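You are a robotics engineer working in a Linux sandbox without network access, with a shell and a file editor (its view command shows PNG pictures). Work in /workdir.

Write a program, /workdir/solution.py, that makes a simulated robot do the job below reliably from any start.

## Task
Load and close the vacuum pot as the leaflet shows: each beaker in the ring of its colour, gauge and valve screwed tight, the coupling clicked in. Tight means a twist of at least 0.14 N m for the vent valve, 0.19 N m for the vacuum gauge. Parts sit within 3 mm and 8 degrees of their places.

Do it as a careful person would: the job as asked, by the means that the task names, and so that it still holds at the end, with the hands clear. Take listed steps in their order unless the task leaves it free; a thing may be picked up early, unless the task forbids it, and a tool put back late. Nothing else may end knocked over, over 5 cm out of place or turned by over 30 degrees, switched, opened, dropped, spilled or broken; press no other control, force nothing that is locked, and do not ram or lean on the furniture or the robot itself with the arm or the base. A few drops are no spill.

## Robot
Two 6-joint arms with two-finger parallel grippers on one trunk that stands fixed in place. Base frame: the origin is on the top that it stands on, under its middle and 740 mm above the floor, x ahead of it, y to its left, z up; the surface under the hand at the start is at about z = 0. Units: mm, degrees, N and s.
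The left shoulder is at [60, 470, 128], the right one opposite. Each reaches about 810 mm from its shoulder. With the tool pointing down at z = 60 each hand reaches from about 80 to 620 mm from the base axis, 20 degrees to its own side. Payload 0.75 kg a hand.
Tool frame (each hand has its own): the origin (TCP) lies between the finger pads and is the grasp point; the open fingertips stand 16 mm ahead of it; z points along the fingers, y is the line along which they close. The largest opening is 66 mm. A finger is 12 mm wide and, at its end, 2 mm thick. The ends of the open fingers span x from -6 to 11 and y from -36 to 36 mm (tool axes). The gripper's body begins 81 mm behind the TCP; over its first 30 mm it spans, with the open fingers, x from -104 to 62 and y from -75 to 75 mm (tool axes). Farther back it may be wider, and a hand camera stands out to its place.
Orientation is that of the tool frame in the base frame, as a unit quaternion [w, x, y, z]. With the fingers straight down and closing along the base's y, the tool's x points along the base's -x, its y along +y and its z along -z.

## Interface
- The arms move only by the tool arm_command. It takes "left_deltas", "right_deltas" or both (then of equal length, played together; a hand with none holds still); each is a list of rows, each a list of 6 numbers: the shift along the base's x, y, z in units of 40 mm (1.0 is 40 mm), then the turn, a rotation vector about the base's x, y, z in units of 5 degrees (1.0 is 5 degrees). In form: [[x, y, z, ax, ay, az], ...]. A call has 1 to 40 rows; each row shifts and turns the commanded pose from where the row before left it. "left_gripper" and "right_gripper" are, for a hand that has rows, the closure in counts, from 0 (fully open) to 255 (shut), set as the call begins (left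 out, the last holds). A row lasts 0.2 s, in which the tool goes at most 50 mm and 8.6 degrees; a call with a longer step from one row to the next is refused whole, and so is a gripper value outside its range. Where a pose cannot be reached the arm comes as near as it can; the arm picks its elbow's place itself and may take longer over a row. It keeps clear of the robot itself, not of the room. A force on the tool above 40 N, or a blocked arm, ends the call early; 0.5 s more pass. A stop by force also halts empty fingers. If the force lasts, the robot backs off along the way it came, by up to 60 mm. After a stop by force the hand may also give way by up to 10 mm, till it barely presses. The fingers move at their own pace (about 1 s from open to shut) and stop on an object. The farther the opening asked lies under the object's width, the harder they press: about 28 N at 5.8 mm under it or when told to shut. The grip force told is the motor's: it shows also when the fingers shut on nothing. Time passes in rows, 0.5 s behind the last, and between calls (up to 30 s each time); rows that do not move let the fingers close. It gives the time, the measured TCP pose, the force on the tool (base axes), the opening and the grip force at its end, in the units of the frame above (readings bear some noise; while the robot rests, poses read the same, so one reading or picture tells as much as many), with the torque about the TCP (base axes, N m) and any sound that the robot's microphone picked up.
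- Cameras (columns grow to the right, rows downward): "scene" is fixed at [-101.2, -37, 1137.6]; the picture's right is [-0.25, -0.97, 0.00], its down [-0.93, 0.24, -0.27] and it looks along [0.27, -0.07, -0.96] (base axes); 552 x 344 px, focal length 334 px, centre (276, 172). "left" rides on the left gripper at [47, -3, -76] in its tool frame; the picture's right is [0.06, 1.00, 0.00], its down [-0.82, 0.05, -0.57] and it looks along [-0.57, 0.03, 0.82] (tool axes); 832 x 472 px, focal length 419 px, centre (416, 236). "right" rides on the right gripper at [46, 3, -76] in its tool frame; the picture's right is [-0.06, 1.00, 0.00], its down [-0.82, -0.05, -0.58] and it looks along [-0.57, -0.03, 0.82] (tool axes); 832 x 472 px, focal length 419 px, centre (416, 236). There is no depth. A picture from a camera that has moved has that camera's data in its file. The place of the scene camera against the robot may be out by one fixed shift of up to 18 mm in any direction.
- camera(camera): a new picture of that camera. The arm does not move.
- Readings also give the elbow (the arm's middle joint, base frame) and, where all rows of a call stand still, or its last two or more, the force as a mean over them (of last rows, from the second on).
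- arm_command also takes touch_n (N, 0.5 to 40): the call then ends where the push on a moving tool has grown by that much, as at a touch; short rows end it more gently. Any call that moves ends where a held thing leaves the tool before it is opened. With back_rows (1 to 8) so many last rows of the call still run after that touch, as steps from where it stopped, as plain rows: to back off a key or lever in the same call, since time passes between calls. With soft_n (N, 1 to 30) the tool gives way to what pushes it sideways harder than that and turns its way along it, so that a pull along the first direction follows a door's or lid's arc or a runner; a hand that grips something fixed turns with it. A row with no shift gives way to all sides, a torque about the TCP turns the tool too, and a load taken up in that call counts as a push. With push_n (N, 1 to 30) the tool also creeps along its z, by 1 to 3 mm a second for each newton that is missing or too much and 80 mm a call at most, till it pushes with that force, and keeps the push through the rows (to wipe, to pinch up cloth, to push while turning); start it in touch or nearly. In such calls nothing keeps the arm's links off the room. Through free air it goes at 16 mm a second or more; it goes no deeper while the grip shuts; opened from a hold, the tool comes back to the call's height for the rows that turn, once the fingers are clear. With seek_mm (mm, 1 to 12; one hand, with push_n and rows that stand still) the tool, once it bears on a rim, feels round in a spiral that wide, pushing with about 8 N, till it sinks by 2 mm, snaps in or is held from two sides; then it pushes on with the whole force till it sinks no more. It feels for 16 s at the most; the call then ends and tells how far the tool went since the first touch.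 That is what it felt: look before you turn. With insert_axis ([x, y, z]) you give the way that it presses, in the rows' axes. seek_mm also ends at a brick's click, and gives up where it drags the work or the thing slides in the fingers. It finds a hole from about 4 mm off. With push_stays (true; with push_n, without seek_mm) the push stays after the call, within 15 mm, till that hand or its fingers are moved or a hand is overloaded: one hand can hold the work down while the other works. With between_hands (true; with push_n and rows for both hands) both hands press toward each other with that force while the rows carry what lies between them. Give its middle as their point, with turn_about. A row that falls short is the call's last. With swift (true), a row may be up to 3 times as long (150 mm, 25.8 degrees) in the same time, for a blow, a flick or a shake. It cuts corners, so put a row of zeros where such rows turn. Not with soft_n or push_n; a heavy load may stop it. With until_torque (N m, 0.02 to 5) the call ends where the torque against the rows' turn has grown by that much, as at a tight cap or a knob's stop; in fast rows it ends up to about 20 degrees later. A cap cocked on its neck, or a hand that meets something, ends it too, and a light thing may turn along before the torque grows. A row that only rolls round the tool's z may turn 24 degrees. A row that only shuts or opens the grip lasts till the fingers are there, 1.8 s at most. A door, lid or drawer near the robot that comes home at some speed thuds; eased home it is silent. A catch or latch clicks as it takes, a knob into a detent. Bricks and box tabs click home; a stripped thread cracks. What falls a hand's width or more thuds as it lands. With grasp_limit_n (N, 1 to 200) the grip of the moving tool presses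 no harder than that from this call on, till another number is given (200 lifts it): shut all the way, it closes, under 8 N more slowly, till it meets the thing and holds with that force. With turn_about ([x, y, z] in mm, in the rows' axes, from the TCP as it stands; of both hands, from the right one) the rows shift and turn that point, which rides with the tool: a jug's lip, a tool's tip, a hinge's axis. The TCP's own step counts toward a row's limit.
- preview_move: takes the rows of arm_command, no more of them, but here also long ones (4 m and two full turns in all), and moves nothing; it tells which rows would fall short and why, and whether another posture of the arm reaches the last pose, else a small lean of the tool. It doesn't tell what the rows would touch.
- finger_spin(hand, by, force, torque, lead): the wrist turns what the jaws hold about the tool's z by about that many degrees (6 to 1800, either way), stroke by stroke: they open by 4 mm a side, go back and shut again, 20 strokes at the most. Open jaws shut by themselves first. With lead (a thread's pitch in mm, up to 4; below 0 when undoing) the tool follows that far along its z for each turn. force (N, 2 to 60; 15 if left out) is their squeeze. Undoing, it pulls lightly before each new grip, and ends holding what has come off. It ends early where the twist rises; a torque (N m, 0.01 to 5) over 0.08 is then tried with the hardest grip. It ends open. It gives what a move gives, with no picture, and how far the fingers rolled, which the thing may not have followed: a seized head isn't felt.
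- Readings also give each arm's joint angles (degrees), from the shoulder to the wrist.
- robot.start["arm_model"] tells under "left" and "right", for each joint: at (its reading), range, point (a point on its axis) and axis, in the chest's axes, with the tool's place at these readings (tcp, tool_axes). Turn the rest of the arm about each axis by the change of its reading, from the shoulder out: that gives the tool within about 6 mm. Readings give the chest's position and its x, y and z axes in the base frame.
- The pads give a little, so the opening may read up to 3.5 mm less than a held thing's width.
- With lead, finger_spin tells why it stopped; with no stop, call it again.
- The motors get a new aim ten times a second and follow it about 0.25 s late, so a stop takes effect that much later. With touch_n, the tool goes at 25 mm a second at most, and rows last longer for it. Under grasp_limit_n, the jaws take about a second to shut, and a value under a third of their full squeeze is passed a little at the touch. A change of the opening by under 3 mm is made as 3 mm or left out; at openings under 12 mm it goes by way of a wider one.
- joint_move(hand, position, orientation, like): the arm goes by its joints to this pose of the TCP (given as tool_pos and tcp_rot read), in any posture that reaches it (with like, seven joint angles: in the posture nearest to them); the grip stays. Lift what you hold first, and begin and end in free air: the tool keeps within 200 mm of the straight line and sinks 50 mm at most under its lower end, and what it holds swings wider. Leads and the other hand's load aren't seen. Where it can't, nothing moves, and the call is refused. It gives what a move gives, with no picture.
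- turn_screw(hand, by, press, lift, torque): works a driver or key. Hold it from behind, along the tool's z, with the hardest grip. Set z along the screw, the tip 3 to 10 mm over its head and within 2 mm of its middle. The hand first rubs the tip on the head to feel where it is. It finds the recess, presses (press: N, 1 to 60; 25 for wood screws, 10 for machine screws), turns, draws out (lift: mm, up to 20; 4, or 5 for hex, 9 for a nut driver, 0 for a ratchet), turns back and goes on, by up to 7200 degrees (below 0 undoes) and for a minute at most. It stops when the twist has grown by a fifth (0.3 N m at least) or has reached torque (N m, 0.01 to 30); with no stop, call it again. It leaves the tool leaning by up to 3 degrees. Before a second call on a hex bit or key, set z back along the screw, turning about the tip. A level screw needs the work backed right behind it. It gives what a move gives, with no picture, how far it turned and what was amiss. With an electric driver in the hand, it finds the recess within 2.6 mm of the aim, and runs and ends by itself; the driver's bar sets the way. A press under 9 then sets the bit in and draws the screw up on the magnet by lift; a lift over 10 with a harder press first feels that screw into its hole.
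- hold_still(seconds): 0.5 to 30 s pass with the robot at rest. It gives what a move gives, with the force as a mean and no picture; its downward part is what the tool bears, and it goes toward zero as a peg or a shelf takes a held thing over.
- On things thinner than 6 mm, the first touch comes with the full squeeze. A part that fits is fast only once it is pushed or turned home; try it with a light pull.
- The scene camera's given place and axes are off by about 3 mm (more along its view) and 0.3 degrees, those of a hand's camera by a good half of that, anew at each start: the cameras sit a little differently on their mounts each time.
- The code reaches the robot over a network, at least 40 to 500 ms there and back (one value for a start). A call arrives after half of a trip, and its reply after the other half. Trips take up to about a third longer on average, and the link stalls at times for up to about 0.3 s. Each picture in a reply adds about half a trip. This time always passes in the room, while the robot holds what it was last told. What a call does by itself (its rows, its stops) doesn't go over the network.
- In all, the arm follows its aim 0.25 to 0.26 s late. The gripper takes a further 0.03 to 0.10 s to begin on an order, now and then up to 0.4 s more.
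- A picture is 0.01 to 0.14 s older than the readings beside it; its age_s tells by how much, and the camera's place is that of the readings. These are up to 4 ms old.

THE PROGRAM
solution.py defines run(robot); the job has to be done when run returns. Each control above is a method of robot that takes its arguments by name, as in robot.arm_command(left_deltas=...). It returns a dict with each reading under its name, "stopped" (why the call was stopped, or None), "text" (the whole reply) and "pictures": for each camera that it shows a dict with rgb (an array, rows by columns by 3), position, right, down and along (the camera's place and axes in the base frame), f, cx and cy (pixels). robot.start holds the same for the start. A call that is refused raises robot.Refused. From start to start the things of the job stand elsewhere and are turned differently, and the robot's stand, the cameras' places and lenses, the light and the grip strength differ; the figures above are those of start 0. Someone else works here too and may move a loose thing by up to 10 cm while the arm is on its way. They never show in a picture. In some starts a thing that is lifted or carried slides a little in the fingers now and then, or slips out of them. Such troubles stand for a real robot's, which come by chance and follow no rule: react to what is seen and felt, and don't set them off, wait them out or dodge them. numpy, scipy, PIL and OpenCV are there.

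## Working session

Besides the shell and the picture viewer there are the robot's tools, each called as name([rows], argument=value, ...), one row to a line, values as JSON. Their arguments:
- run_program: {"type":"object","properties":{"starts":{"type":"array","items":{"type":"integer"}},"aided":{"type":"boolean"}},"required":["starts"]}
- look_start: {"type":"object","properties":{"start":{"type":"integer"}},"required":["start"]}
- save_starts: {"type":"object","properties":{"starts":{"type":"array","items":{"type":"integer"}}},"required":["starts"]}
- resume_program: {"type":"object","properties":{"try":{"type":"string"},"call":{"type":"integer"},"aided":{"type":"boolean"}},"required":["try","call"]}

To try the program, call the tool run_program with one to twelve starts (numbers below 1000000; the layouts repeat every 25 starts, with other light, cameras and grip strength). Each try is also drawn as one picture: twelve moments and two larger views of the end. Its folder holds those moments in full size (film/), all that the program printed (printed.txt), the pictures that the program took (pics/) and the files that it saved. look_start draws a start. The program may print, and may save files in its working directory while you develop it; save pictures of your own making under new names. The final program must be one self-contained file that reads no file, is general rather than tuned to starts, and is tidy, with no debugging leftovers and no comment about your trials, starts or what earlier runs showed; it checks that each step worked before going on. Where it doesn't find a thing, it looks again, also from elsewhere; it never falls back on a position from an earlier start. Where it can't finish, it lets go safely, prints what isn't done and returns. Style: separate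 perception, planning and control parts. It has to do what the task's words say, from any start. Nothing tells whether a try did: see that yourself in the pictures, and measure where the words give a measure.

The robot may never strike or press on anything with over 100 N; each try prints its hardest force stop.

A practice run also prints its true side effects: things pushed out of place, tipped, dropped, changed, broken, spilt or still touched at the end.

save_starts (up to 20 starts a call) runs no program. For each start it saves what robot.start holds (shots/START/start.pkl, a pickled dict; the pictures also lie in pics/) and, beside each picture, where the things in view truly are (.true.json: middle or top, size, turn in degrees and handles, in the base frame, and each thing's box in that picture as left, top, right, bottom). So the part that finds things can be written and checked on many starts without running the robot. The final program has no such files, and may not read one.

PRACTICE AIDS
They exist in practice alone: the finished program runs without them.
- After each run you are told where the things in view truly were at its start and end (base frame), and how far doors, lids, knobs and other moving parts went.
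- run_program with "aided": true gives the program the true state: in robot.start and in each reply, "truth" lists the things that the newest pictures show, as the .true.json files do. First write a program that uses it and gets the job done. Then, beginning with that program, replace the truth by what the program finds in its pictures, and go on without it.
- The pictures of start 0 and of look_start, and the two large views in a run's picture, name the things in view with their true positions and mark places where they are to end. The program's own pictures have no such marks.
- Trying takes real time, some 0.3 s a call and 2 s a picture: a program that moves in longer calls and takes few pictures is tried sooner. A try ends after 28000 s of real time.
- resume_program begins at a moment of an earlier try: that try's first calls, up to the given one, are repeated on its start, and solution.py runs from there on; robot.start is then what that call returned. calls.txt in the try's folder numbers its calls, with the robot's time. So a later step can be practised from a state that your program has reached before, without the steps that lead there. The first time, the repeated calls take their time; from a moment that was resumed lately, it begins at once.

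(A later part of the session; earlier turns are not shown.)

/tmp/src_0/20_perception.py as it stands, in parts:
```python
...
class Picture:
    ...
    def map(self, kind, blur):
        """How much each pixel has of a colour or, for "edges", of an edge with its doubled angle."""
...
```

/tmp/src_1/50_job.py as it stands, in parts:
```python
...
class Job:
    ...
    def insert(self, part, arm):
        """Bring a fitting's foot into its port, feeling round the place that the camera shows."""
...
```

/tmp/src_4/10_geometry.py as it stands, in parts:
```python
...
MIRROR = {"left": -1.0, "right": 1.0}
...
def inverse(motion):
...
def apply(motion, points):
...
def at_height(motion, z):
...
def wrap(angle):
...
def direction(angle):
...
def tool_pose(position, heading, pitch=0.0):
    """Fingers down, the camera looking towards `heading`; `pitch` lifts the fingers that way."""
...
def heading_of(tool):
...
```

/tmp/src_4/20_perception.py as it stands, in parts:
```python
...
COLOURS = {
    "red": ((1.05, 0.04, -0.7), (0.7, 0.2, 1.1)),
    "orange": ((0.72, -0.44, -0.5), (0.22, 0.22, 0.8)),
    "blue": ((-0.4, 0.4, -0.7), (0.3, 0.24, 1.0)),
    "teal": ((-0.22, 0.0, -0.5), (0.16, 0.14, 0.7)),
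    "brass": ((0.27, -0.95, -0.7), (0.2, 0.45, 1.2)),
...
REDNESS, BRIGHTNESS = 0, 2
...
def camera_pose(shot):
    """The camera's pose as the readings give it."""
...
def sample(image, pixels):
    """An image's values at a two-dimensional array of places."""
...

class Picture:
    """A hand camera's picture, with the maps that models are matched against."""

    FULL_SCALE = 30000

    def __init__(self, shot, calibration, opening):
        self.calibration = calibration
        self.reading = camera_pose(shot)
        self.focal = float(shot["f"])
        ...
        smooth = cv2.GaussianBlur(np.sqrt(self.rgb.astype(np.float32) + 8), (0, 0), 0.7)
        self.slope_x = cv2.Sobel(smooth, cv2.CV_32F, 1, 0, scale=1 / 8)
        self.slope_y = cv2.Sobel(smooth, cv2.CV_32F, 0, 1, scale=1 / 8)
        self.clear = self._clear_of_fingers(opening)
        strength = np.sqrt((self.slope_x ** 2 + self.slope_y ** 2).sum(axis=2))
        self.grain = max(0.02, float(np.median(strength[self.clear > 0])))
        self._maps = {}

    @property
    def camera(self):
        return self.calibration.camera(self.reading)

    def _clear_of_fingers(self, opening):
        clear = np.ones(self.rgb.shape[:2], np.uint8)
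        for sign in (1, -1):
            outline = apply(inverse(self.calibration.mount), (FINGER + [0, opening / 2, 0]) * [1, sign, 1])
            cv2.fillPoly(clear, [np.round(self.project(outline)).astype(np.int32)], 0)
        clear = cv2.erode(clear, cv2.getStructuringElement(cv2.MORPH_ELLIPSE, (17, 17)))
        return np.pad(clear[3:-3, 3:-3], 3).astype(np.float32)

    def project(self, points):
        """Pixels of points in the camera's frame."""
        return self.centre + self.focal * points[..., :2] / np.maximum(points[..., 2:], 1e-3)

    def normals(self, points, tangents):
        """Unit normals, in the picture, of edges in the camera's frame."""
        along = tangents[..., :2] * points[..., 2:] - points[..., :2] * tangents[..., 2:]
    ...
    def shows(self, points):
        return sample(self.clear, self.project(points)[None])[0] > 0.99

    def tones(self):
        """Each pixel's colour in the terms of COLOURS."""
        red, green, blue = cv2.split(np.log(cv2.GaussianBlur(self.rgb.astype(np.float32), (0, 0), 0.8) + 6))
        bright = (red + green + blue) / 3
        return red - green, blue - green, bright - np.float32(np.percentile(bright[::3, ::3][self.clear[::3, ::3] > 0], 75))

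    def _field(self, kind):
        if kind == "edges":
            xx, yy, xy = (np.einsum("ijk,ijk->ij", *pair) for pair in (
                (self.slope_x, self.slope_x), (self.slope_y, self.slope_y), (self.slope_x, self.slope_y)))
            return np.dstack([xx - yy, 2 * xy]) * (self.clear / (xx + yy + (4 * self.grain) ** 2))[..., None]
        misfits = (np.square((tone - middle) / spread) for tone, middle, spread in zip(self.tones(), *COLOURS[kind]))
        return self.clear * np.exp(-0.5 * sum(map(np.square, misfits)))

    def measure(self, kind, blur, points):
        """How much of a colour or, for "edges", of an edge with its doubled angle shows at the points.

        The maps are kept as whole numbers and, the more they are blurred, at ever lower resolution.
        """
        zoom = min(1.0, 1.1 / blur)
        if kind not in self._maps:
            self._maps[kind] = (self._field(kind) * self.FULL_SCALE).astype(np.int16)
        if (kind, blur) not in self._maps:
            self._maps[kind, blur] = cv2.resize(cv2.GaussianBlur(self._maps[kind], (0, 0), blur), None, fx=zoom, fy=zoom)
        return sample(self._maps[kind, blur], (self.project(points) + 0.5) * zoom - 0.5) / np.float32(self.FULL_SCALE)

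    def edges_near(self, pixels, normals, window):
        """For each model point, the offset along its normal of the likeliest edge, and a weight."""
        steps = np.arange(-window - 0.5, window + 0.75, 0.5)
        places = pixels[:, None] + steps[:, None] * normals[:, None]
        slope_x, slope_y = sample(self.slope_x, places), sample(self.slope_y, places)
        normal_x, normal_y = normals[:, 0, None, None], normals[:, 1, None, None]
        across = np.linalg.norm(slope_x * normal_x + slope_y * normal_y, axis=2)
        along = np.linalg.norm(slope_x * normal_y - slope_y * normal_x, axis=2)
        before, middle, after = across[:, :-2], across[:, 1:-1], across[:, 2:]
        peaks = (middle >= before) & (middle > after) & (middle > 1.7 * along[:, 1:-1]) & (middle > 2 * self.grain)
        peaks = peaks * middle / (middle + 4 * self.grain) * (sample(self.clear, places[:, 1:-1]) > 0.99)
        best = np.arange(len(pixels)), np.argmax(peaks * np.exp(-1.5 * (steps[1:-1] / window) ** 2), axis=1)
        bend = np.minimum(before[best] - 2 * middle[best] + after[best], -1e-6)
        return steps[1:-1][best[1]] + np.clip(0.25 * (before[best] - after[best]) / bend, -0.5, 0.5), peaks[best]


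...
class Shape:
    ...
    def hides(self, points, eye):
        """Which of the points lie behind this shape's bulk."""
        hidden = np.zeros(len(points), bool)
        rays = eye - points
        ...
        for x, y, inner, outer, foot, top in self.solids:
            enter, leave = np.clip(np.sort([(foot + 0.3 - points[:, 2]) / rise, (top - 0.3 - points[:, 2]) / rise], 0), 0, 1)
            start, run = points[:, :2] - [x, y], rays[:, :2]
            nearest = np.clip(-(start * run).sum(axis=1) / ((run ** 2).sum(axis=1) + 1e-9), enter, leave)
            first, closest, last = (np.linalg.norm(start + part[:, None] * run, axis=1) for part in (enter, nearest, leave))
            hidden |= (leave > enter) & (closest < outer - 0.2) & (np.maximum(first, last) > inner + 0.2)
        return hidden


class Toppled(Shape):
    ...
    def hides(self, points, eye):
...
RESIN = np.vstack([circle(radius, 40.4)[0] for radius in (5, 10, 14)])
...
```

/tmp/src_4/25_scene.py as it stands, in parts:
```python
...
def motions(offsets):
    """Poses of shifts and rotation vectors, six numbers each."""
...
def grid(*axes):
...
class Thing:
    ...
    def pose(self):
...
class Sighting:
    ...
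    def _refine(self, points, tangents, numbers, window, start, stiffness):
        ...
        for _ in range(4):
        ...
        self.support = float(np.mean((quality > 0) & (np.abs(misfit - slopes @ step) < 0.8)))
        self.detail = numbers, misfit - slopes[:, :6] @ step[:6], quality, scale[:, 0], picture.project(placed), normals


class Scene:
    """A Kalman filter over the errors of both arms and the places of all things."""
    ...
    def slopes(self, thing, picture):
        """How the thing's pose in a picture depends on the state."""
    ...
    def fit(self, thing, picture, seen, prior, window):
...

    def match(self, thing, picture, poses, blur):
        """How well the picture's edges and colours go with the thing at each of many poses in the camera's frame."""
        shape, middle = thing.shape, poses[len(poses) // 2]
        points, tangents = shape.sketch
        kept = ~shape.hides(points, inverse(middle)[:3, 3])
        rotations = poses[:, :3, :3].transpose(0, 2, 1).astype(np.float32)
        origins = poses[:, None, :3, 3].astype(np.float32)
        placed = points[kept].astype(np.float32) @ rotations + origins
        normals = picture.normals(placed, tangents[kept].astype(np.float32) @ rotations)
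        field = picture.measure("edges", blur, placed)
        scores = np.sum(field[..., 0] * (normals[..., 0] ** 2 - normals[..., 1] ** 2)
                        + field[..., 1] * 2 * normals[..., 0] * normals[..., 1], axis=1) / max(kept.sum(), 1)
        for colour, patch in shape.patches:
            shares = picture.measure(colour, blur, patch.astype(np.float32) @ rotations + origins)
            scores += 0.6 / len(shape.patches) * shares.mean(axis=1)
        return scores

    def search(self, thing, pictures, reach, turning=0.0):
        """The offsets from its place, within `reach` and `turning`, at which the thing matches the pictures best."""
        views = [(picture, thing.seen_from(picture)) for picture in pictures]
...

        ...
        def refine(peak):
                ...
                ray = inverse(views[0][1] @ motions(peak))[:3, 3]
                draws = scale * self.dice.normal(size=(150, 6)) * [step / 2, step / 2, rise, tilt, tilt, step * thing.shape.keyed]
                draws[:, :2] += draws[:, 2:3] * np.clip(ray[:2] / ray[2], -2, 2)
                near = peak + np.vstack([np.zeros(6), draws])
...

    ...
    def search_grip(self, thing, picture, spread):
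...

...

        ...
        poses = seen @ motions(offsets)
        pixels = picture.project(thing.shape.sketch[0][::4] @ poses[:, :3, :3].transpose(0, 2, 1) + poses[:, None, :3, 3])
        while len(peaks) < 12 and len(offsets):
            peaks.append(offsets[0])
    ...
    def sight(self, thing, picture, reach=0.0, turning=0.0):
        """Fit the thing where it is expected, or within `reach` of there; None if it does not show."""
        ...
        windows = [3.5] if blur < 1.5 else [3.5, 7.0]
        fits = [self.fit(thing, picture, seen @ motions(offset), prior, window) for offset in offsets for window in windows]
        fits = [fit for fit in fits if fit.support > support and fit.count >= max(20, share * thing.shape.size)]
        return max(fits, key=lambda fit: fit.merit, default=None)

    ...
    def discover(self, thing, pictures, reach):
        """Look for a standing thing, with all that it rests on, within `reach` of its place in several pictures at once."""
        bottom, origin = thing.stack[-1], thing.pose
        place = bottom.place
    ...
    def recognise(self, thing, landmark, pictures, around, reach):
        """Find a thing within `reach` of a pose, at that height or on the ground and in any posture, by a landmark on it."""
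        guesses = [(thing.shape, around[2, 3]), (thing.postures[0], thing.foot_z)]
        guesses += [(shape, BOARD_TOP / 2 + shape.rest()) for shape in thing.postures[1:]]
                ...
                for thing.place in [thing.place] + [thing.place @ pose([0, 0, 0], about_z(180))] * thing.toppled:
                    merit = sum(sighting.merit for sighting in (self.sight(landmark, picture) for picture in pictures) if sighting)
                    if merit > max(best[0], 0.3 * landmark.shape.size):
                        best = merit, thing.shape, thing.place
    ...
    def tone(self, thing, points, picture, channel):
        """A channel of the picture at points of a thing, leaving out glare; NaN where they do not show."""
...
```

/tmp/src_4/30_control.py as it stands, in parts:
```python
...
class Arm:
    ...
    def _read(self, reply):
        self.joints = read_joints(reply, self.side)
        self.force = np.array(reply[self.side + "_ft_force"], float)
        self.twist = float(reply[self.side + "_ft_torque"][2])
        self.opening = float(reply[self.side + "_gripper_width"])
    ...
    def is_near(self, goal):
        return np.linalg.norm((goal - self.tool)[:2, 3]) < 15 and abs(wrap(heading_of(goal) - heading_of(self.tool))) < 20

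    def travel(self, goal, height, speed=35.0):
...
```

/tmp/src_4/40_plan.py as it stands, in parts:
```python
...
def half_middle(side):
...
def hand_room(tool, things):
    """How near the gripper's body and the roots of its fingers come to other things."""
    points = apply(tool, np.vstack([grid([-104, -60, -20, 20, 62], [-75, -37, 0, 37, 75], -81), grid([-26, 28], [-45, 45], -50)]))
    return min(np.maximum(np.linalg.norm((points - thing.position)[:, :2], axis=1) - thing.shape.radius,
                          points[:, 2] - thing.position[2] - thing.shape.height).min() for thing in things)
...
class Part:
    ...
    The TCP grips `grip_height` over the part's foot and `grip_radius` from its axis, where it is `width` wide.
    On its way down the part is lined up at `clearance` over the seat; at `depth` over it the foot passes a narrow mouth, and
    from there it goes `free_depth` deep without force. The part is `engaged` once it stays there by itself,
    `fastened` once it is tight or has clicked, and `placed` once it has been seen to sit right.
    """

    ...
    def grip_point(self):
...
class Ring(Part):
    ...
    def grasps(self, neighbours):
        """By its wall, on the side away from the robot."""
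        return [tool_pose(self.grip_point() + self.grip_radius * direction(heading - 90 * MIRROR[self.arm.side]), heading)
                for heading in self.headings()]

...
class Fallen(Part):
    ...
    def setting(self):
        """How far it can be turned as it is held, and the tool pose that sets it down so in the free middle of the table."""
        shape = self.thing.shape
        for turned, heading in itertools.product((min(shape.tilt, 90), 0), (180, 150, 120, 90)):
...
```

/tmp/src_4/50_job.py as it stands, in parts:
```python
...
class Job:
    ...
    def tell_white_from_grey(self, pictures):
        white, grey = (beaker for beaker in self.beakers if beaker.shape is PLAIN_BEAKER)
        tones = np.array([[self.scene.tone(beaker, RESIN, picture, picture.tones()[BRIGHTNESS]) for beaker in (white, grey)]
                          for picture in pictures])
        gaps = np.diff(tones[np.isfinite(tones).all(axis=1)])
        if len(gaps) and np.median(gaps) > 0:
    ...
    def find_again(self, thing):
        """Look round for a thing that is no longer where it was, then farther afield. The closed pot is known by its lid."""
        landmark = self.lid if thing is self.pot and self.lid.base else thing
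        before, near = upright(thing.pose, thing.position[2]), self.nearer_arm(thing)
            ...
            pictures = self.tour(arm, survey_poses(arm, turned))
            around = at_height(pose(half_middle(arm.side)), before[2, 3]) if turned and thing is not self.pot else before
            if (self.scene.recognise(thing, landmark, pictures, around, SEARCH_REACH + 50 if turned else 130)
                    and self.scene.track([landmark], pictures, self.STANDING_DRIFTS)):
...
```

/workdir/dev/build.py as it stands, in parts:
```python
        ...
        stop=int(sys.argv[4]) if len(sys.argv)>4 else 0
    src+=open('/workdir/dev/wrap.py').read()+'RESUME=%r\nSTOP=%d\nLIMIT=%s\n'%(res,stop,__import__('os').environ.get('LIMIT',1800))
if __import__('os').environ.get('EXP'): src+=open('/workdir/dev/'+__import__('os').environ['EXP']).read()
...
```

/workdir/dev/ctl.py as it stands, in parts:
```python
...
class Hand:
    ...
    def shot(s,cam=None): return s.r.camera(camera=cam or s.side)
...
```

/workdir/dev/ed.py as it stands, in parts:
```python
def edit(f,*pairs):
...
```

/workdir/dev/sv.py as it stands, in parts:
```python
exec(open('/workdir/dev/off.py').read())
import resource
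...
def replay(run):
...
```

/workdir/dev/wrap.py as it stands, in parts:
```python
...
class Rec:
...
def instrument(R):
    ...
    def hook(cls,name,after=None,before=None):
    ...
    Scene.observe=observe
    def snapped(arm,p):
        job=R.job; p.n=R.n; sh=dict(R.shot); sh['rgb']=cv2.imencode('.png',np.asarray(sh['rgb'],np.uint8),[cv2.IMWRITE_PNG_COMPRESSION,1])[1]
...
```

```bash
cd /workdir; cat > /tmp/e1.py <<'EOF'
import sys; sys.path.insert(0,'/workdir/dev')
from ed import edit
edit('src/20_perception.py',
'''        return red - green, blue - green, bright - np.float32(np.percentile(bright[::3, ::3][self.clear[::3, ::3] > 0], 75))
''','''        level = np.float32(np.percentile(bright[::3, ::3][self.clear[::3, ::3] > 0], 75))
        return red - green, blue - green, bright - level
''',
'''            self._maps[kind, blur] = cv2.resize(cv2.GaussianBlur(self._maps[kind], (0, 0), blur), None, fx=zoom, fy=zoom)
''','''            blurred = cv2.GaussianBlur(self._maps[kind], (0, 0), blur)
            self._maps[kind, blur] = cv2.resize(blurred, None, fx=zoom, fy=zoom)
''',
'''            enter, leave = np.clip(np.sort([(foot + 0.3 - points[:, 2]) / rise, (top - 0.3 - points[:, 2]) / rise], 0), 0, 1)
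''','''            enter, leave = np.clip(np.sort([(z - points[:, 2]) / rise for z in (foot + 0.3, top - 0.3)], 0), 0, 1)
''',
'''            first, closest, last = (np.linalg.norm(start + part[:, None] * run, axis=1) for part in (enter, nearest, leave))
''','''            first, closest, last = np.linalg.norm(start + np.array([enter, nearest, leave])[..., None] * run, axis=2)
''')
edit('src/25_scene.py',
'''        self.detail = numbers, misfit - slopes[:, :6] @ step[:6], quality, scale[:, 0], picture.project(placed), normals
''','',
'''                draws = scale * self.dice.normal(size=(150, 6)) * [step / 2, step / 2, rise, tilt, tilt, step * thing.shape.keyed]
''','''                spread = [step / 2, step / 2, rise, tilt, tilt, step * thing.shape.keyed]
                draws = scale * self.dice.normal(size=(150, 6)) * spread
''',
'''        pixels = picture.project(thing.shape.sketch[0][::4] @ poses[:, :3, :3].transpose(0, 2, 1) + poses[:, None, :3, 3])
''','''        points = thing.shape.sketch[0][::4]
        pixels = picture.project(points @ poses[:, :3, :3].transpose(0, 2, 1) + poses[:, None, :3, 3])
''',
'''        fits = [self.fit(thing, picture, seen @ motions(offset), prior, window) for offset in offsets for window in windows]
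''','''        fits = [self.fit(thing, picture, seen @ motions(offset), prior, window)
                for offset in offsets for window in windows]
''',
'''        """Look for a standing thing, with all that it rests on, within `reach` of its place in several pictures at once."""
''','''        """Look for a standing thing, with all that it rests on, within `reach` of its place in several pictures."""
''',
'''        """Find a thing within `reach` of a pose, at that height or on the ground and in any posture, by a landmark on it."""
''','''        """Find a thing by a landmark on it: within `reach` of a pose, there or on the ground, in any posture."""
''',
'''                    merit = sum(sighting.merit for sighting in (self.sight(landmark, picture) for picture in pictures) if sighting)
''','''                    sightings = (self.sight(landmark, picture) for picture in pictures)
                    merit = sum(sighting.merit for sighting in sightings if sighting)
''')
edit('src/30_control.py',
'''        self.force = np.array(reply[self.side + "_ft_force"], float)
''','',
'''        return np.linalg.norm((goal - self.tool)[:2, 3]) < 15 and abs(wrap(heading_of(goal) - heading_of(self.tool))) < 20
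''','''        turned = wrap(heading_of(goal) - heading_of(self.tool))
        return np.linalg.norm((goal - self.tool)[:2, 3]) < 15 and abs(turned) < 20
''')
edit('src/40_plan.py',
'''    points = apply(tool, np.vstack([grid([-104, -60, -20, 20, 62], [-75, -37, 0, 37, 75], -81), grid([-26, 28], [-45, 45], -50)]))
''','''    body, roots = grid([-104, -60, -20, 20, 62], [-75, -37, 0, 37, 75], -81), grid([-26, 28], [-45, 45], -50)
    points = apply(tool, np.vstack([body, roots]))
''',
'''    On its way down the part is lined up at `clearance` over the seat; at `depth` over it the foot passes a narrow mouth, and
    from there it goes `free_depth` deep without force. The part is `engaged` once it stays there by itself,
    `fastened` once it is tight or has clicked, and `placed` once it has been seen to sit right.
''','''    On its way down the part is lined up at `clearance` over the seat; at `depth` over it the foot passes a narrow
    mouth, and from there it goes `free_depth` deep without force. The part is `engaged` once it stays there by
    itself, `fastened` once it is tight or has clicked, and `placed` once it has been seen to sit right.
''',
'''        return [tool_pose(self.grip_point() + self.grip_radius * direction(heading - 90 * MIRROR[self.arm.side]), heading)
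''','''        quarter = 90 * MIRROR[self.arm.side]
        return [tool_pose(self.grip_point() + self.grip_radius * direction(heading - quarter), heading)
''',
'''        """How far it can be turned as it is held, and the tool pose that sets it down so in the free middle of the table."""
''','''        """How far it can be turned as it is held, and the tool pose that sets it down so on a free spot."""
''')
edit('src/50_job.py',
'''        tones = np.array([[self.scene.tone(beaker, RESIN, picture, picture.tones()[BRIGHTNESS]) for beaker in (white, grey)]
                          for picture in pictures])
''','''        tones = np.array([[self.scene.tone(beaker, RESIN, picture, picture.tones()[BRIGHTNESS])
                           for beaker in (white, grey)] for picture in pictures])
''',
'''        """Look round for a thing that is no longer where it was, then farther afield. The closed pot is known by its lid."""
''','''        """Look round for a thing that has left its place, then farther afield. The closed pot is known by its lid."""
''',
'''            around = at_height(pose(half_middle(arm.side)), before[2, 3]) if turned and thing is not self.pot else before
''','''            afield = turned and thing is not self.pot
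            around = at_height(pose(half_middle(arm.side)), before[2, 3]) if afield else before
''')
edit('dev/wrap.py',
'''    def snapped(arm,p):''','''    hook(Arm,'_read',lambda A,r,rep:setattr(A,'force',np.array(rep[A.side+'_ft_force'],float)))
    def snapped(arm,p):''')
EOF
python /tmp/e1.py; awk 'length>120 {print FILENAME":"FNR": "length}' src/*.py; LIMIT=2200 python dev/build.py dev; cat dev/sv.py
```

```text
exec(open('/workdir/dev/off.py').read())
import resource
TN2={'pot':'vacuum pot','carrier':'beaker carrier','lid':'acrylic lid','sealing ring':'sealing ring','red beaker':'red resin beaker','white beaker':'white resin beaker','grey beaker':'grey resin beaker'}
class A2(FakeArm):
    def __init__(s,robot,side): s.calibration=Calibration(side); s.side=side; s.joints=np.zeros(6)
Arm=A2
def replay(run):
    f=open(glob.glob('/workdir/runs/%s*/log.pk'%run)[0],'rb'); recs=[pickle.load(f) for i in range(16)]
    J=Job(None); J.rest=lambda a:None; truth={}
    def tour(arm,poses):
        out=[]
        for n,side,sh,tr,st in recs:
            if side==arm.side:
                arm.calibration.mount=st['cal'][side][0]; sh=dict(sh); sh['rgb']=cv2.imdecode(sh['rgb'],1); out.append(Picture(sh,arm.calibration,st['cal'][side][5]))
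                for nm in set(x['name'] for x in tr):
                    c=[x for x in tr if x['name']==nm]
                    if len(c)>=len(truth.get(nm,[])): truth[nm]=c
        return out
    J.tour=tour; t0=time.process_time()
    global survey_poses
    survey_poses=lambda a,t:None
    try: J.survey()
    except Setback as e: print(e)
    E=[]
    for t in J.scene.things:
        c=truth.get(TN2.get(t.name,t.name))
        if c: E.append(min((np.array(x['centre'][:2])-t.position[:2] for x in c),key=np.linalg.norm))
    print(run,'cpu %.0f'%(time.process_time()-t0),'rss',resource.getrusage(0).ru_maxrss//1024,np.round(np.linalg.norm(E-np.median(E,0),axis=1),1) if E else '')
    return J
if __name__=='__main__':
    for r in sys.argv[1:]: replay(r)
```

run_program(starts=[131,132,133,134,135,136,137,138], aided=true)

```text
start 131: the simulator could not run this start; take another

start 132: the simulator could not run this start; take another

start 133: the simulator could not run this start; take another

start 134: the simulator could not run this start; take another

start 135: the simulator could not run this start; take another

start 136: the simulator could not run this start; take another

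start 137: the simulator could not run this start; take another

start 138: the simulator could not run this start; take another
```

```bash
cd /workdir; ls -t runs | head -5; df -h /workdir /tmp | cat; free -m; du -sh runs /tmp 2>/dev/null; ps aux --sort=-%mem | head -5 | cut -c1-160
```

```text
058_start137
058_start131
058_start132
058_start135
058_start134
Filesystem      Size  Used Avail Use% Mounted on
/dev/vda        252G  7.3G   74G   9% /
/dev/vda        252G  7.3G   74G   9% /
               total        used        free      shared  buff/cache   available
Mem:            3984         375        3528          13         308        3609
Swap:              0           0           0
5.7G	runs
51M	/tmp
USER       PID %CPU %MEM    VSZ   RSS TTY      STAT START   TIME COMMAND
root         1  0.4  0.3  68356 15108 ?        S<Ll 06:59   3:23 /process_api --firecracker-init --addr 0.0.0.0:2024 --max-ws-buffer-size 32768 --block-local-co
agent     8154  0.0  0.1   7112  4232 ?        R    19:03   0:00 ps aux --sort=-%mem
agent      445  0.0  0.0   6076  3332 ?        Ss   06:59   0:01 bash /dev/fd/3
```

```bash
cd /workdir; for d in runs/058*; do echo $d $(ls $d | tr '\n' ' ' | cut -c1-150); tail -2 $d/trace.txt | cut -c1-150; ls -l --time-style=+%T $d/trace.txt | awk '{print $6}'; done
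```

```text
runs/058_start131 joints.txt log.pk pics printed.txt solution.py state_56.pkl trace.txt
56 96   found hose coupling [  31.1 -337.4   11. ] -6.7
56 96 CHECKPOINT 56 fit carrier
19:02:38
runs/058_start132 joints.txt log.pk pics printed.txt solution.py state_56.pkl trace.txt
56 94   found hose coupling [  29.2 -341.6   11. ] -34.8
56 94 CHECKPOINT 56 fit carrier
19:02:34
runs/058_start133 joints.txt log.pk pics printed.txt solution.py state_56.pkl trace.txt
56 97   found hose coupling [  36.3 -333.9   11. ] 5.8
56 97 CHECKPOINT 56 fit carrier
19:02:20
runs/058_start134 joints.txt log.pk pics printed.txt solution.py state_56.pkl trace.txt
56 106   found hose coupling [  45.4 -342.6   11. ] -40.1
56 106 CHECKPOINT 56 fit carrier
19:02:26
runs/058_start135 joints.txt log.pk pics printed.txt solution.py state_56.pkl trace.txt
56 112   found hose coupling [  41.3 -344.2   11. ] 15.7
56 112 CHECKPOINT 56 fit carrier
19:02:32
runs/058_start136 joints.txt log.pk pics printed.txt solution.py trace.txt
53 102  move r [ 224.  -250.5  216. ] h-170 f[-5. -7. -4.] tw-0.09 w66.0 e [ 1.1  0.4 -0.4]
56 111  move r [ 228.6 -329.3  249.2] h30 f[ 1.  2. -7.] tw0.04 w66.0 e [-1.4  0.7 -0.8]
18:20:21
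runs/058_start137 joints.txt log.pk pics printed.txt solution.py state_56.pkl trace.txt
56 99   found hose coupling [  38.8 -342.5   11. ] -2.2
56 99 CHECKPOINT 56 fit carrier
19:02:40
runs/058_start138 joints.txt log.pk pics printed.txt solution.py state_56.pkl trace.txt
56 104   found hose coupling [  38.7 -341.2   11. ] -18.4
56 104 CHECKPOINT 56 fit carrier
19:02:20
```

```bash
cd /workdir; export OMP_NUM_THREADS=1 OPENBLAS_NUM_THREADS=1; cat > /tmp/m.py <<'EOF'
__name__='x'
exec(open('/workdir/dev/sv.py').read())
print('base',resource.getrusage(0).ru_maxrss//1024)
P=[];o=Picture.__init__
def i(s,*a): o(s,*a);P.append(s)
Picture.__init__=i
ol=Scene.match
mx=[0]
def m(s,t,p,poses,b):
    mx[0]=max(mx[0],len(poses)*len(t.shape.sketch[0])); return ol(s,t,p,poses,b)
Scene.match=m
replay('058_start131')
print(mx,[sum(v.nbytes for v in p._maps.values())>>20 for p in P]); print({k:v.nbytes>>10 for k,v in P[9]._maps.items()})
EOF
python /tmp/m.py
```

```text
base 81
058_start131 cpu 39 rss 533 [1.4 2.7 0.5 0.6 0.  0.2 0.4 3.4 1.2 1.2 1.5]
[1901250] [12, 12, 12, 13, 14, 13, 12, 13, 14, 14, 14, 14, 15, 15, 14, 14]
{'edges': 1534, ('edges', 5.0): 74, 'orange': 767, ('orange', 5.0): 37, ('edges', 3.5): 150, ('orange', 3.5): 75, ('edges', 2.5): 297, ('orange', 2.5): 148, ('edges', 1.5): 824, ('orange', 1.5): 412, ('edges', 6.5): 44, ('edges', 4.5): 91, ('edges', 3.0): 206, ('edges', 2.0): 465, ('edges', 4.0): 116, 'red': 767, ('red', 4.0): 58, ('red', 3.0): 103, ('red', 2.0): 232, ('red', 1.5): 412, 'white': 767, ('white', 4.0): 58, 'black': 767, ('black', 4.0): 58, ('white', 3.0): 103, ('black', 3.0): 103, ('white', 2.0): 232, ('black', 2.0): 232, ('white', 1.5): 412, ('black', 1.5): 412, ('white', 2.5): 148, ('black', 2.5): 148, 'brass': 767, ('brass', 4.0): 58, ('brass', 3.0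): 103, ('brass', 2.0): 232, ('brass', 1.5): 412, 'blue': 767, ('blue', 4.5): 45, ('brass', 4.5): 45, ('blue', 3.0): 103, ('blue', 2.0): 232, ('blue', 1.5): 412, 'teal': 767, ('teal', 2.5): 148, ('red', 2.5): 148, ('orange', 2.0): 232, ('blue', 2.5): 148, ('brass', 2.5): 148}
```

```bash
cd /workdir; cat > /tmp/e2.py <<'EOF'
import sys; sys.path.insert(0,'/workdir/dev')
from ed import edit
edit('src/20_perception.py',
('class Picture:','    @property\n    def camera'),
'''class MapStore:
    """Keeps the arrays that were used last, up to a number of bytes."""

    def __init__(self, room):
        self.room, self.arrays = room, {}

    def fetch(self, key, make):
        self.arrays[key] = self.arrays.pop(key) if key in self.arrays else make()
        while sum(array.nbytes for array in self.arrays.values()) > self.room:
            del self.arrays[next(iter(self.arrays))]
        return self.arrays[key]


class Picture:
    """A hand camera's picture, with the maps that models are matched against."""

    FULL_SCALE = 30000
    maps, numbers = MapStore(64e6), itertools.count()

    def __init__(self, shot, calibration, opening):
        self.number, self.calibration = next(self.numbers), calibration
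        self.reading = camera_pose(shot)
        self.focal = float(shot["f"])
        self.centre = np.array([shot["cx"], shot["cy"]], np.float32) - 0.5
        self.rgb = np.asarray(shot["rgb"], np.uint8)
        self.clear = self._clear_of_fingers(opening)
        strength = np.sqrt(np.einsum("hijk,hijk->ij", self.slopes, self.slopes))
        self.grain = max(0.02, float(np.median(strength[self.clear > 0])))

''',
'''    def _clear_of_fingers(self, opening):
''','''    @property
    def slopes(self):
        """How steeply each colour changes to the right and downwards."""
        def make():
            smooth = cv2.GaussianBlur(np.sqrt(self.rgb.astype(np.float32) + 8), (0, 0), 0.7)
            return np.array([cv2.Sobel(smooth, cv2.CV_32F, *order, scale=1 / 8) for order in ((1, 0), (0, 1))])

        return self.maps.fetch((self.number, "slopes"), make)

    def _clear_of_fingers(self, opening):
''',
'''np.pad(clear[3:-3, 3:-3], 3).astype(np.float32)''','''np.pad(clear[3:-3, 3:-3], 3)''',
'''[None])[0] > 0.99''','''[None])[0] > 0''',
'''(sample(self.clear, places[:, 1:-1]) > 0.99)''','''sample(self.clear, places[:, 1:-1])''',
'''(17, 17)''','''(19, 19)''',
('    def _field(self, kind):','    def edges_near'),
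'''    def _field(self, kind):
        if kind == "edges":
            right, down = self.slopes
            xx, yy, xy = (np.einsum("ijk,ijk->ij", *pair) for pair in ((right, right), (down, down), (right, down)))
            return np.dstack([xx - yy, 2 * xy]) * (self.clear / (xx + yy + (4 * self.grain) ** 2))[..., None]
        misfits = (np.square((tone - middle) / spread) for tone, middle, spread in zip(self.tones(), *COLOURS[kind]))
        return self.clear * np.exp(-0.5 * sum(map(np.square, misfits)))

    def measure(self, kind, blur, points):
        """How much of a colour or, for "edges", of an edge with its doubled angle shows at the points.

        The maps are kept as whole numbers and, the more they are blurred, at ever lower resolution.
        """
        def make():
            sharp = self.maps.fetch((self.number, kind), lambda: (self._field(kind) * self.FULL_SCALE).astype(np.int16))
            return cv2.resize(cv2.GaussianBlur(sharp, (0, 0), blur), None, fx=zoom, fy=zoom)

        zoom = min(1.0, 1.1 / blur)
        blurred = self.maps.fetch((self.number, kind, blur), make)
        return sample(blurred, (self.project(points) + 0.5) * zoom - 0.5) / np.float32(self.FULL_SCALE)

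''',
'''        slope_x, slope_y = sample(self.slope_x, places), sample(self.slope_y, places)
''','''        slope_x, slope_y = (sample(slope, places) for slope in self.slopes)
''')
edit('src/25_scene.py',
('    def match(self','    def search(self'),
'''    def match(self, thing, picture, poses, blur):
        """How well the picture's edges and colours go with the thing at each of many poses in the camera's frame."""
        shape = thing.shape
        kept = ~shape.hides(shape.sketch[0], inverse(poses[len(poses) // 2])[:3, 3])
        points, tangents = (part[kept].astype(np.float32) for part in shape.sketch)

        def scores(batch):
            rotations, origins = batch[:, :3, :3].transpose(0, 2, 1), batch[:, None, :3, 3]
            placed = points @ rotations + origins
            across, down = picture.normals(placed, tangents @ rotations).T
            straight, slanted = picture.measure("edges", blur, placed).T
            edges = np.sum(straight * (across ** 2 - down ** 2) + slanted * 2 * across * down, axis=0)
            colours = sum(picture.measure(colour, blur, patch.astype(np.float32) @ rotations + origins).mean(axis=1)
                          for colour, patch in shape.patches)
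            return edges / max(len(points), 1) + 0.6 * colours / max(len(shape.patches), 1)

        return np.concatenate([scores(batch) for batch in np.array_split(poses.astype(np.float32), len(poses) // 800 + 1)])

''')
EOF
python /tmp/e2.py;  export OMP_NUM_THREADS=1 OPENBLAS_NUM_THREADS=1; python dev/sv.py 058_start131 058_start136
```

```text
058_start131 cpu 52 rss 243 [1.  1.7 0.4 0.4 0.  0.1 0.3 2.2 0.8 0.7 0.8]
058_start136 cpu 53 rss 248 [1.1 2.4 0.1 0.2 0.4 0.1 0.2 3.3 1.  1.3 0.9]
```

```bash
cd /workdir; sed -i 's/MapStore(64e6)/MapStore(85e6)/' src/20_perception.py; python - <<'EOF'
import sys; sys.path.insert(0,'/workdir/dev')
from ed import edit
edit('src/25_scene.py','''        return np.concatenate([scores(batch) for batch in np.array_split(poses.astype(np.float32), len(poses) // 800 + 1)])
''','''        batches = np.array_split(poses.astype(np.float32), len(poses) // 800 + 1)
        return np.concatenate([scores(batch) for batch in batches])
''')
EOF
awk 'length>120 {print FILENAME":"FNR": "length}' src/*.py; export OMP_NUM_THREADS=1 OPENBLAS_NUM_THREADS=1; python dev/sv.py 058_start131 058_start132 058_start133 058_start134 051_start125 051_start126 > /tmp/a.txt & python dev/sv.py 058_start135 058_start136 058_start137 058_start138 051_start127 051_start128 > /tmp/b.txt; wait; cat /tmp/a.txt /tmp/b.txt
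```

```text
058_start131 cpu 47 rss 271 [1.  1.7 0.4 0.4 0.  0.1 0.3 2.2 0.8 0.7 0.8]
058_start132 cpu 43 rss 277 [2.2 4.2 0.8 0.4 0.1 0.7 0.4 5.3 1.2 1.2 1.1]
058_start133 cpu 44 rss 292 [1.9 4.1 0.6 0.5 0.1 0.3 0.6 5.1 1.1 1.3 1.1]
058_start134 cpu 44 rss 292 [ 4.6  8.4  1.7  0.5  0.   1.6  1.1 10.4  1.8  2.1  2. ]
051_start125 cpu 45 rss 292 [2.  3.5 0.8 0.6 0.  0.8 0.4 4.6 0.8 1.1 1. ]
051_start126 cpu 48 rss 310 [0.3 1.1 0.5 0.3 0.3 0.4 0.2 0.8 0.4 0.3 0.7]
058_start135 cpu 46 rss 266 [0.2 0.6 0.2 0.1 0.2 0.2 0.2 0.2 0.3 0.2 0.4]
058_start136 cpu 48 rss 277 [1.1 2.4 0.1 0.2 0.4 0.1 0.2 3.3 1.  1.3 0.9]
058_start137 cpu 45 rss 277 [2.3 4.5 0.8 0.8 0.1 1.  0.4 5.8 1.5 1.6 1.7]
058_start138 cpu 44 rss 291 [1.6 2.5 0.6 0.7 0.1 1.  0.5 3.9 1.1 1.2 1.6]
051_start127 cpu 45 rss 300 [3.8 6.3 1.8 0.5 0.  1.7 1.  8.1 1.7 2.  2.2]
051_start128 cpu 46 rss 304 [1.3 2.1 0.3 0.3 0.  0.4 0.2 1.9 0.4 0.5 0.5]
```

```bash
cd /workdir; rm -rf runs/058_*/pics; LIMIT=2200 python dev/build.py dev
```

```text
(no output)
```

run_program(starts=[131,132,133,134,135,136], aided=true)

```text
start 131: the program ran to its end; ended at 1094 s after 1011 calls; force stops 0; side effects: none; picture: runs/059_start131/film.png
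truly, at the start (base frame, mm): vacuum pot middle [184.0, -25.0, 37.0], turned -92.0 degrees; beaker carrier middle [74.0, 184.0, 37.0], turned -92.0 degrees; red resin beaker middle [236.0, -311.0, 34.0], turned -90.0 degrees; red resin beaker middle [236.0, -239.0, 34.0], turned -90.0 degrees; grey resin beaker middle [164.0, -239.0, 34.0], turned -90.0 degrees; white resin beaker middle [164.0, -311.0, 34.0], turned -90.0 degrees; sealing ring middle [200.0, -275.0, 14.0], turned -90.0 degrees; acrylic lid middle [217.0, 296.0, 30.0], turned -92.0 degrees; vacuum gauge middle [35.0, -265.0, 36.0], turned -90.0 degrees; vent valve middle [35.0, -190.0, 36.0], turned -90.0 degrees; hose coupling middle [35.0, -340.0, 37.0], turned -90.0 degrees; beaker board middle [150.0, -275.0, 13.0], turned -90.0 degrees; vacuum pot leaflet middle [439.0, -14.0, 133.0], turned -89.0 degrees; vacuum lid board middle [155.0, 248.0, 4.0], turned -92.0 degrees
truly, at the end (base frame, mm): vacuum pot middle [184.0, -25.0, 37.0], turned -92.0 degrees; beaker carrier middle [185.0, -25.0, 37.0], turned -92.0 degrees; red resin beaker middle [216.0, 6.0, 38.0], turned -90.0 degrees; red resin beaker middle [153.0, -54.0, 38.0], turned -101.0 degrees; grey resin beaker middle [215.0, -56.0, 38.0], turned -25.0 degrees; white resin beaker middle [156.0, 8.0, 38.0], turned -16.0 degrees; sealing ring middle [184.0, -26.0, 75.0], turned -85.0 degrees; acrylic lid middle [185.0, -26.0, 90.0], turned -93.0 degrees; vacuum gauge middle [185.0, -26.0, 123.0], turned -18.0 degrees; vent valve middle [188.0, 34.0, 123.0], turned -3.0 degrees; hose coupling middle [182.0, -86.0, 124.0], turned -104.0 degrees; beaker board middle [150.0, -276.0, 13.0], turned -90.0 degrees; vacuum lid board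 middle [155.0, 248.0, 4.0], turned -92.0 degrees; vacuum pot leaflet middle [439.0, -14.0, 133.0], turned -89.0 degrees
The vacuum pot is loaded and closed.

start 132: the program ran to its end; ended at 335 s after 232 calls; force stops 1, the hardest at 40 N; side effects: none; picture: runs/059_start132/film.png
truly, at the start (base frame, mm): vacuum pot middle [218.0, -19.0, 37.0], turned -83.0 degrees; beaker carrier middle [72.0, 187.0, 37.0], turned -90.0 degrees; red resin beaker middle [236.0, -311.0, 34.0], turned -90.0 degrees; red resin beaker middle [236.0, -239.0, 34.0], turned -90.0 degrees; grey resin beaker middle [164.0, -239.0, 34.0], turned -90.0 degrees; white resin beaker middle [164.0, -311.0, 34.0], turned -90.0 degrees; sealing ring middle [200.0, -275.0, 14.0], turned -90.0 degrees; acrylic lid middle [210.0, 305.0, 30.0], turned -90.0 degrees; vacuum gauge middle [35.0, -265.0, 36.0], turned -90.0 degrees; vent valve middle [35.0, -190.0, 36.0], turned -90.0 degrees; hose coupling middle [35.0, -340.0, 37.0], turned -90.0 degrees; vacuum lid board middle [150.0, 255.0, 4.0], turned -90.0 degrees; beaker board middle [150.0, -275.0, 13.0], turned -90.0 degrees
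truly, at the end (base frame, mm): vacuum pot middle [211.0, -7.0, 37.0], turned -82.0 degrees; beaker carrier middle [59.0, 106.0, 37.0], turned -97.0 degrees; red resin beaker middle [236.0, -311.0, 34.0], turned -90.0 degrees; red resin beaker middle [236.0, -239.0, 34.0], turned -90.0 degrees; grey resin beaker middle [164.0, -239.0, 34.0], turned -90.0 degrees; white resin beaker middle [164.0, -311.0, 34.0], turned -90.0 degrees; sealing ring middle [200.0, -275.0, 14.0], turned -90.0 degrees; acrylic lid middle [210.0, 305.0, 30.0], turned -90.0 degrees; vacuum gauge middle [35.0, -265.0, 36.0], turned -90.0 degrees; vent valve middle [35.0, -190.0, 36.0], turned -90.0 degrees; hose coupling middle [35.0, -340.0, 37.0], turned -90.0 degrees; vacuum lid board middle [150.0, 255.0, 4.0], turned -90.0 degrees; beaker board middle [150.0, -275.0, 13.0], turned -90.0 degrees; vacuum pot leaflet middle [445.0, -34.0, 133.0], turned -89.0 degrees
Setback: the pot is not where it was.
Setback: the left arm was stopped in row 3 (left hand): the force on the tool passed its limit at 40 N (the readings are from after the stop); the commanded pose is now the measured one.
Setback: the place for the carrier is out of reach.
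Setback: the place for the carrier is out of reach.
Setback: the place for the carrier is out of reach.
Setback: the place for the carrier is out of reach.
Setback: the place for the carrier is out of reach.
Setback: the place for the carrier is out of reach.
Giving up: the carrier could not be fitted. Not done: carrier, red beaker, white beaker, grey beaker, red beaker, sealing ring, lid, vacuum gauge, vent valve, hose coupling

start 133: the program ran to its end; ended at 1110 s after 1040 calls; force stops 0; side effects: none; picture: runs/059_start133/film.png
truly, at the start (base frame, mm): vacuum pot middle [208.0, -9.0, 37.0], turned -88.0 degrees; beaker carrier middle [72.0, 187.0, 37.0], turned -90.0 degrees; red resin beaker middle [240.0, -299.0, 34.0], turned -89.0 degrees; red resin beaker middle [239.0, -227.0, 34.0], turned -89.0 degrees; grey resin beaker middle [167.0, -228.0, 34.0], turned -89.0 degrees; white resin beaker middle [168.0, -300.0, 34.0], turned -89.0 degrees; sealing ring middle [203.0, -263.0, 14.0], turned -89.0 degrees; acrylic lid middle [210.0, 305.0, 30.0], turned -90.0 degrees; vacuum gauge middle [38.0, -256.0, 36.0], turned -89.0 degrees; vent valve middle [37.0, -181.0, 36.0], turned -89.0 degrees; hose coupling middle [39.0, -331.0, 37.0], turned -89.0 degrees; vacuum lid board middle [150.0, 255.0, 4.0], turned -90.0 degrees; beaker board middle [153.0, -264.0, 13.0], turned -89.0 degrees
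truly, at the end (base frame, mm): vacuum pot middle [208.0, -9.0, 37.0], turned -88.0 degrees; beaker carrier middle [208.0, -8.0, 37.0], turned -88.0 degrees; red resin beaker middle [238.0, 24.0, 38.0], turned -84.0 degrees; red resin beaker middle [179.0, -38.0, 38.0], turned -96.0 degrees; grey resin beaker middle [241.0, -37.0, 38.0], turned -19.0 degrees; white resin beaker middle [178.0, 21.0, 38.0], turned -10.0 degrees; sealing ring middle [208.0, -9.0, 75.0], turned -84.0 degrees; acrylic lid middle [208.0, -10.0, 90.0], turned -89.0 degrees; vacuum gauge middle [208.0, -10.0, 123.0], turned -11.0 degrees; vent valve middle [206.0, 50.0, 123.0], turned -13.0 degrees; hose coupling middle [209.0, -70.0, 124.0], turned -102.0 degrees; beaker board middle [153.0, -265.0, 13.0], turned -89.0 degrees; vacuum lid board middle [150.0, 255.0, 4.0], turned -90.0 degrees; vacuum pot leaflet middle [441.0, -20.0, 133.0], turned -89.0 degrees
The vacuum pot is loaded and closed.

start 134: the program ran to its end; ended at 1213 s after 968 calls; force stops 0; side effects: none; picture: runs/059_start134/film.png
truly, at the start (base frame, mm): vacuum pot middle [180.0, -20.0, 37.0], turned -90.0 degrees; beaker carrier middle [72.0, 187.0, 37.0], turned -90.0 degrees; red resin beaker middle [246.0, -312.0, 34.0], turned -90.0 degrees; red resin beaker middle [245.0, -240.0, 34.0], turned -90.0 degrees; grey resin beaker middle [173.0, -240.0, 34.0], turned -90.0 degrees; white resin beaker middle [174.0, -312.0, 34.0], turned -90.0 degrees; sealing ring middle [209.0, -276.0, 14.0], turned -90.0 degrees; acrylic lid middle [210.0, 305.0, 30.0], turned -90.0 degrees; vacuum gauge middle [44.0, -267.0, 36.0], turned -90.0 degrees; vent valve middle [44.0, -192.0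, 36.0], turned -90.0 degrees; hose coupling middle [45.0, -342.0, 37.0], turned -90.0 degrees; beaker board middle [159.0, -276.0, 13.0], turned -90.0 degrees; vacuum lid board middle [150.0, 255.0, 4.0], turned -90.0 degrees
truly, at the end (base frame, mm): vacuum pot middle [180.0, -20.0, 37.0], turned -90.0 degrees; beaker carrier middle [181.0, -20.0, 37.0], turned -90.0 degrees; red resin beaker middle [151.0, -50.0, 38.0], turned -83.0 degrees; red resin beaker middle [211.0, 11.0, 38.0], turned -95.0 degrees; grey resin beaker middle [213.0, -51.0, 38.0], turned -18.0 degrees; white resin beaker middle [151.0, 11.0, 38.0], turned -8.0 degrees; sealing ring middle [180.0, -21.0, 75.0], turned -84.0 degrees; acrylic lid middle [180.0, -21.0, 90.0], turned -91.0 degrees; vacuum gauge middle [180.0, -21.0, 123.0], turned -2.0 degrees; vent valve middle [181.0, 39.0, 123.0], turned -9.0 degrees; hose coupling middle [179.0, -82.0, 124.0], turned -95.0 degrees; beaker board middle [159.0, -277.0, 13.0], turned -90.0 degrees; vacuum lid board middle [150.0, 255.0, 4.0], turned -90.0 degrees; vacuum pot leaflet middle [443.0, -3.0, 133.0], turned -88.0 degrees
The vacuum pot is loaded and closed.

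start 135: the program ran to its end; ended at 1371 s after 1041 calls; force stops 0; side effects: none; picture: runs/059_start135/film.png
truly, at the start (base frame, mm): vacuum pot middle [208.0, -25.0, 37.0], turned -87.0 degrees; beaker carrier middle [65.0, 174.0, 37.0], turned -91.0 degrees; red resin beaker middle [236.0, -311.0, 34.0], turned -90.0 degrees; red resin beaker middle [236.0, -239.0, 34.0], turned -90.0 degrees; grey resin beaker middle [164.0, -239.0, 34.0], turned -90.0 degrees; white resin beaker middle [164.0, -311.0, 34.0], turned -90.0 degrees; sealing ring middle [200.0, -275.0, 14.0], turned -90.0 degrees; acrylic lid middle [205.0, 290.0, 30.0], turned -91.0 degrees; vacuum gauge middle [35.0, -265.0, 36.0], turned -90.0 degrees; vent valve middle [35.0, -190.0, 36.0], turned -90.0 degrees; hose coupling middle [35.0, -340.0, 37.0], turned -90.0 degrees; beaker board middle [150.0, -275.0, 13.0], turned -90.0 degrees; vacuum lid board middle [144.0, 241.0, 4.0], turned -91.0 degrees
truly, at the end (base frame, mm): vacuum pot middle [208.0, -26.0, 37.0], turned -87.0 degrees; beaker carrier middle [208.0, -26.0, 37.0], turned -87.0 degrees; red resin beaker middle [179.0, -58.0, 38.0], turned -82.0 degrees; red resin beaker middle [237.0, 6.0, 38.0], turned -93.0 degrees; grey resin beaker middle [241.0, -55.0, 38.0], turned -16.0 degrees; white resin beaker middle [177.0, 4.0, 38.0], turned -7.0 degrees; sealing ring middle [207.0, -27.0, 75.0], turned -86.0 degrees; acrylic lid middle [207.0, -27.0, 90.0], turned -87.0 degrees; vacuum gauge middle [207.0, -27.0, 123.0], turned 7.0 degrees; vent valve middle [204.0, 33.0, 123.0], turned -8.0 degrees; hose coupling middle [210.0, -86.0, 124.0], turned -108.0 degrees; beaker board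 middle [150.0, -276.0, 13.0], turned -90.0 degrees; vacuum lid board middle [144.0, 241.0, 4.0], turned -91.0 degrees; vacuum pot leaflet middle [435.0, 32.0, 133.0], turned -90.0 degrees
Setback: the carrier does not sit right.
Setback: the right arm fell short.
The vacuum pot is loaded and closed.

start 136: the program ran to its end; ended at 1296 s after 988 calls; force stops 0; side effects: none; picture: runs/059_start136/film.png
truly, at the start (base frame, mm): vacuum pot middle [199.0, -25.0, 37.0], turned -92.0 degrees; beaker carrier middle [71.0, 186.0, 37.0], turned -94.0 degrees; red resin beaker middle [247.0, -305.0, 34.0], turned -90.0 degrees; red resin beaker middle [247.0, -233.0, 34.0], turned -90.0 degrees; grey resin beaker middle [175.0, -233.0, 34.0], turned -90.0 degrees; white resin beaker middle [175.0, -305.0, 34.0], turned -90.0 degrees; sealing ring middle [211.0, -269.0, 14.0], turned -90.0 degrees; acrylic lid middle [216.0, 294.0, 30.0], turned -94.0 degrees; vacuum gauge middle [46.0, -260.0, 36.0], turned -90.0 degrees; vent valve middle [45.0, -185.0, 36.0], turned -90.0 degrees; hose coupling middle [46.0, -335.0, 37.0], turned -90.0 degrees; beaker board middle [161.0, -269.0, 13.0], turned -90.0 degrees; vacuum lid board middle [153.0, 248.0, 4.0], turned -94.0 degrees
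truly, at the end (base frame, mm): vacuum pot middle [198.0, -25.0, 37.0], turned -92.0 degrees; beaker carrier middle [199.0, -24.0, 37.0], turned -93.0 degrees; red resin beaker middle [230.0, 5.0, 38.0], turned -88.0 degrees; red resin beaker middle [166.0, -53.0, 38.0], turned -98.0 degrees; grey resin beaker middle [228.0, -56.0, 38.0], turned -21.0 degrees; white resin beaker middle [171.0, 8.0, 38.0], turned -10.0 degrees; sealing ring middle [198.0, -25.0, 75.0], turned -85.0 degrees; acrylic lid middle [198.0, -27.0, 90.0], turned -92.0 degrees; vacuum gauge middle [198.0, -27.0, 123.0], turned 1.0 degrees; vent valve middle [200.0, 33.0, 123.0], turned 5.0 degrees; hose coupling middle [196.0, -86.0, 124.0], turned -96.0 degrees; beaker board middle [160.0, -271.0, 13.0], turned -89.0 degrees; vacuum lid board middle [153.0, 248.0, 4.0], turned -94.0 degrees; vacuum pot leaflet middle [440.0, -19.0, 133.0], turned -89.0 degrees
The vacuum pot is loaded and closed.
```

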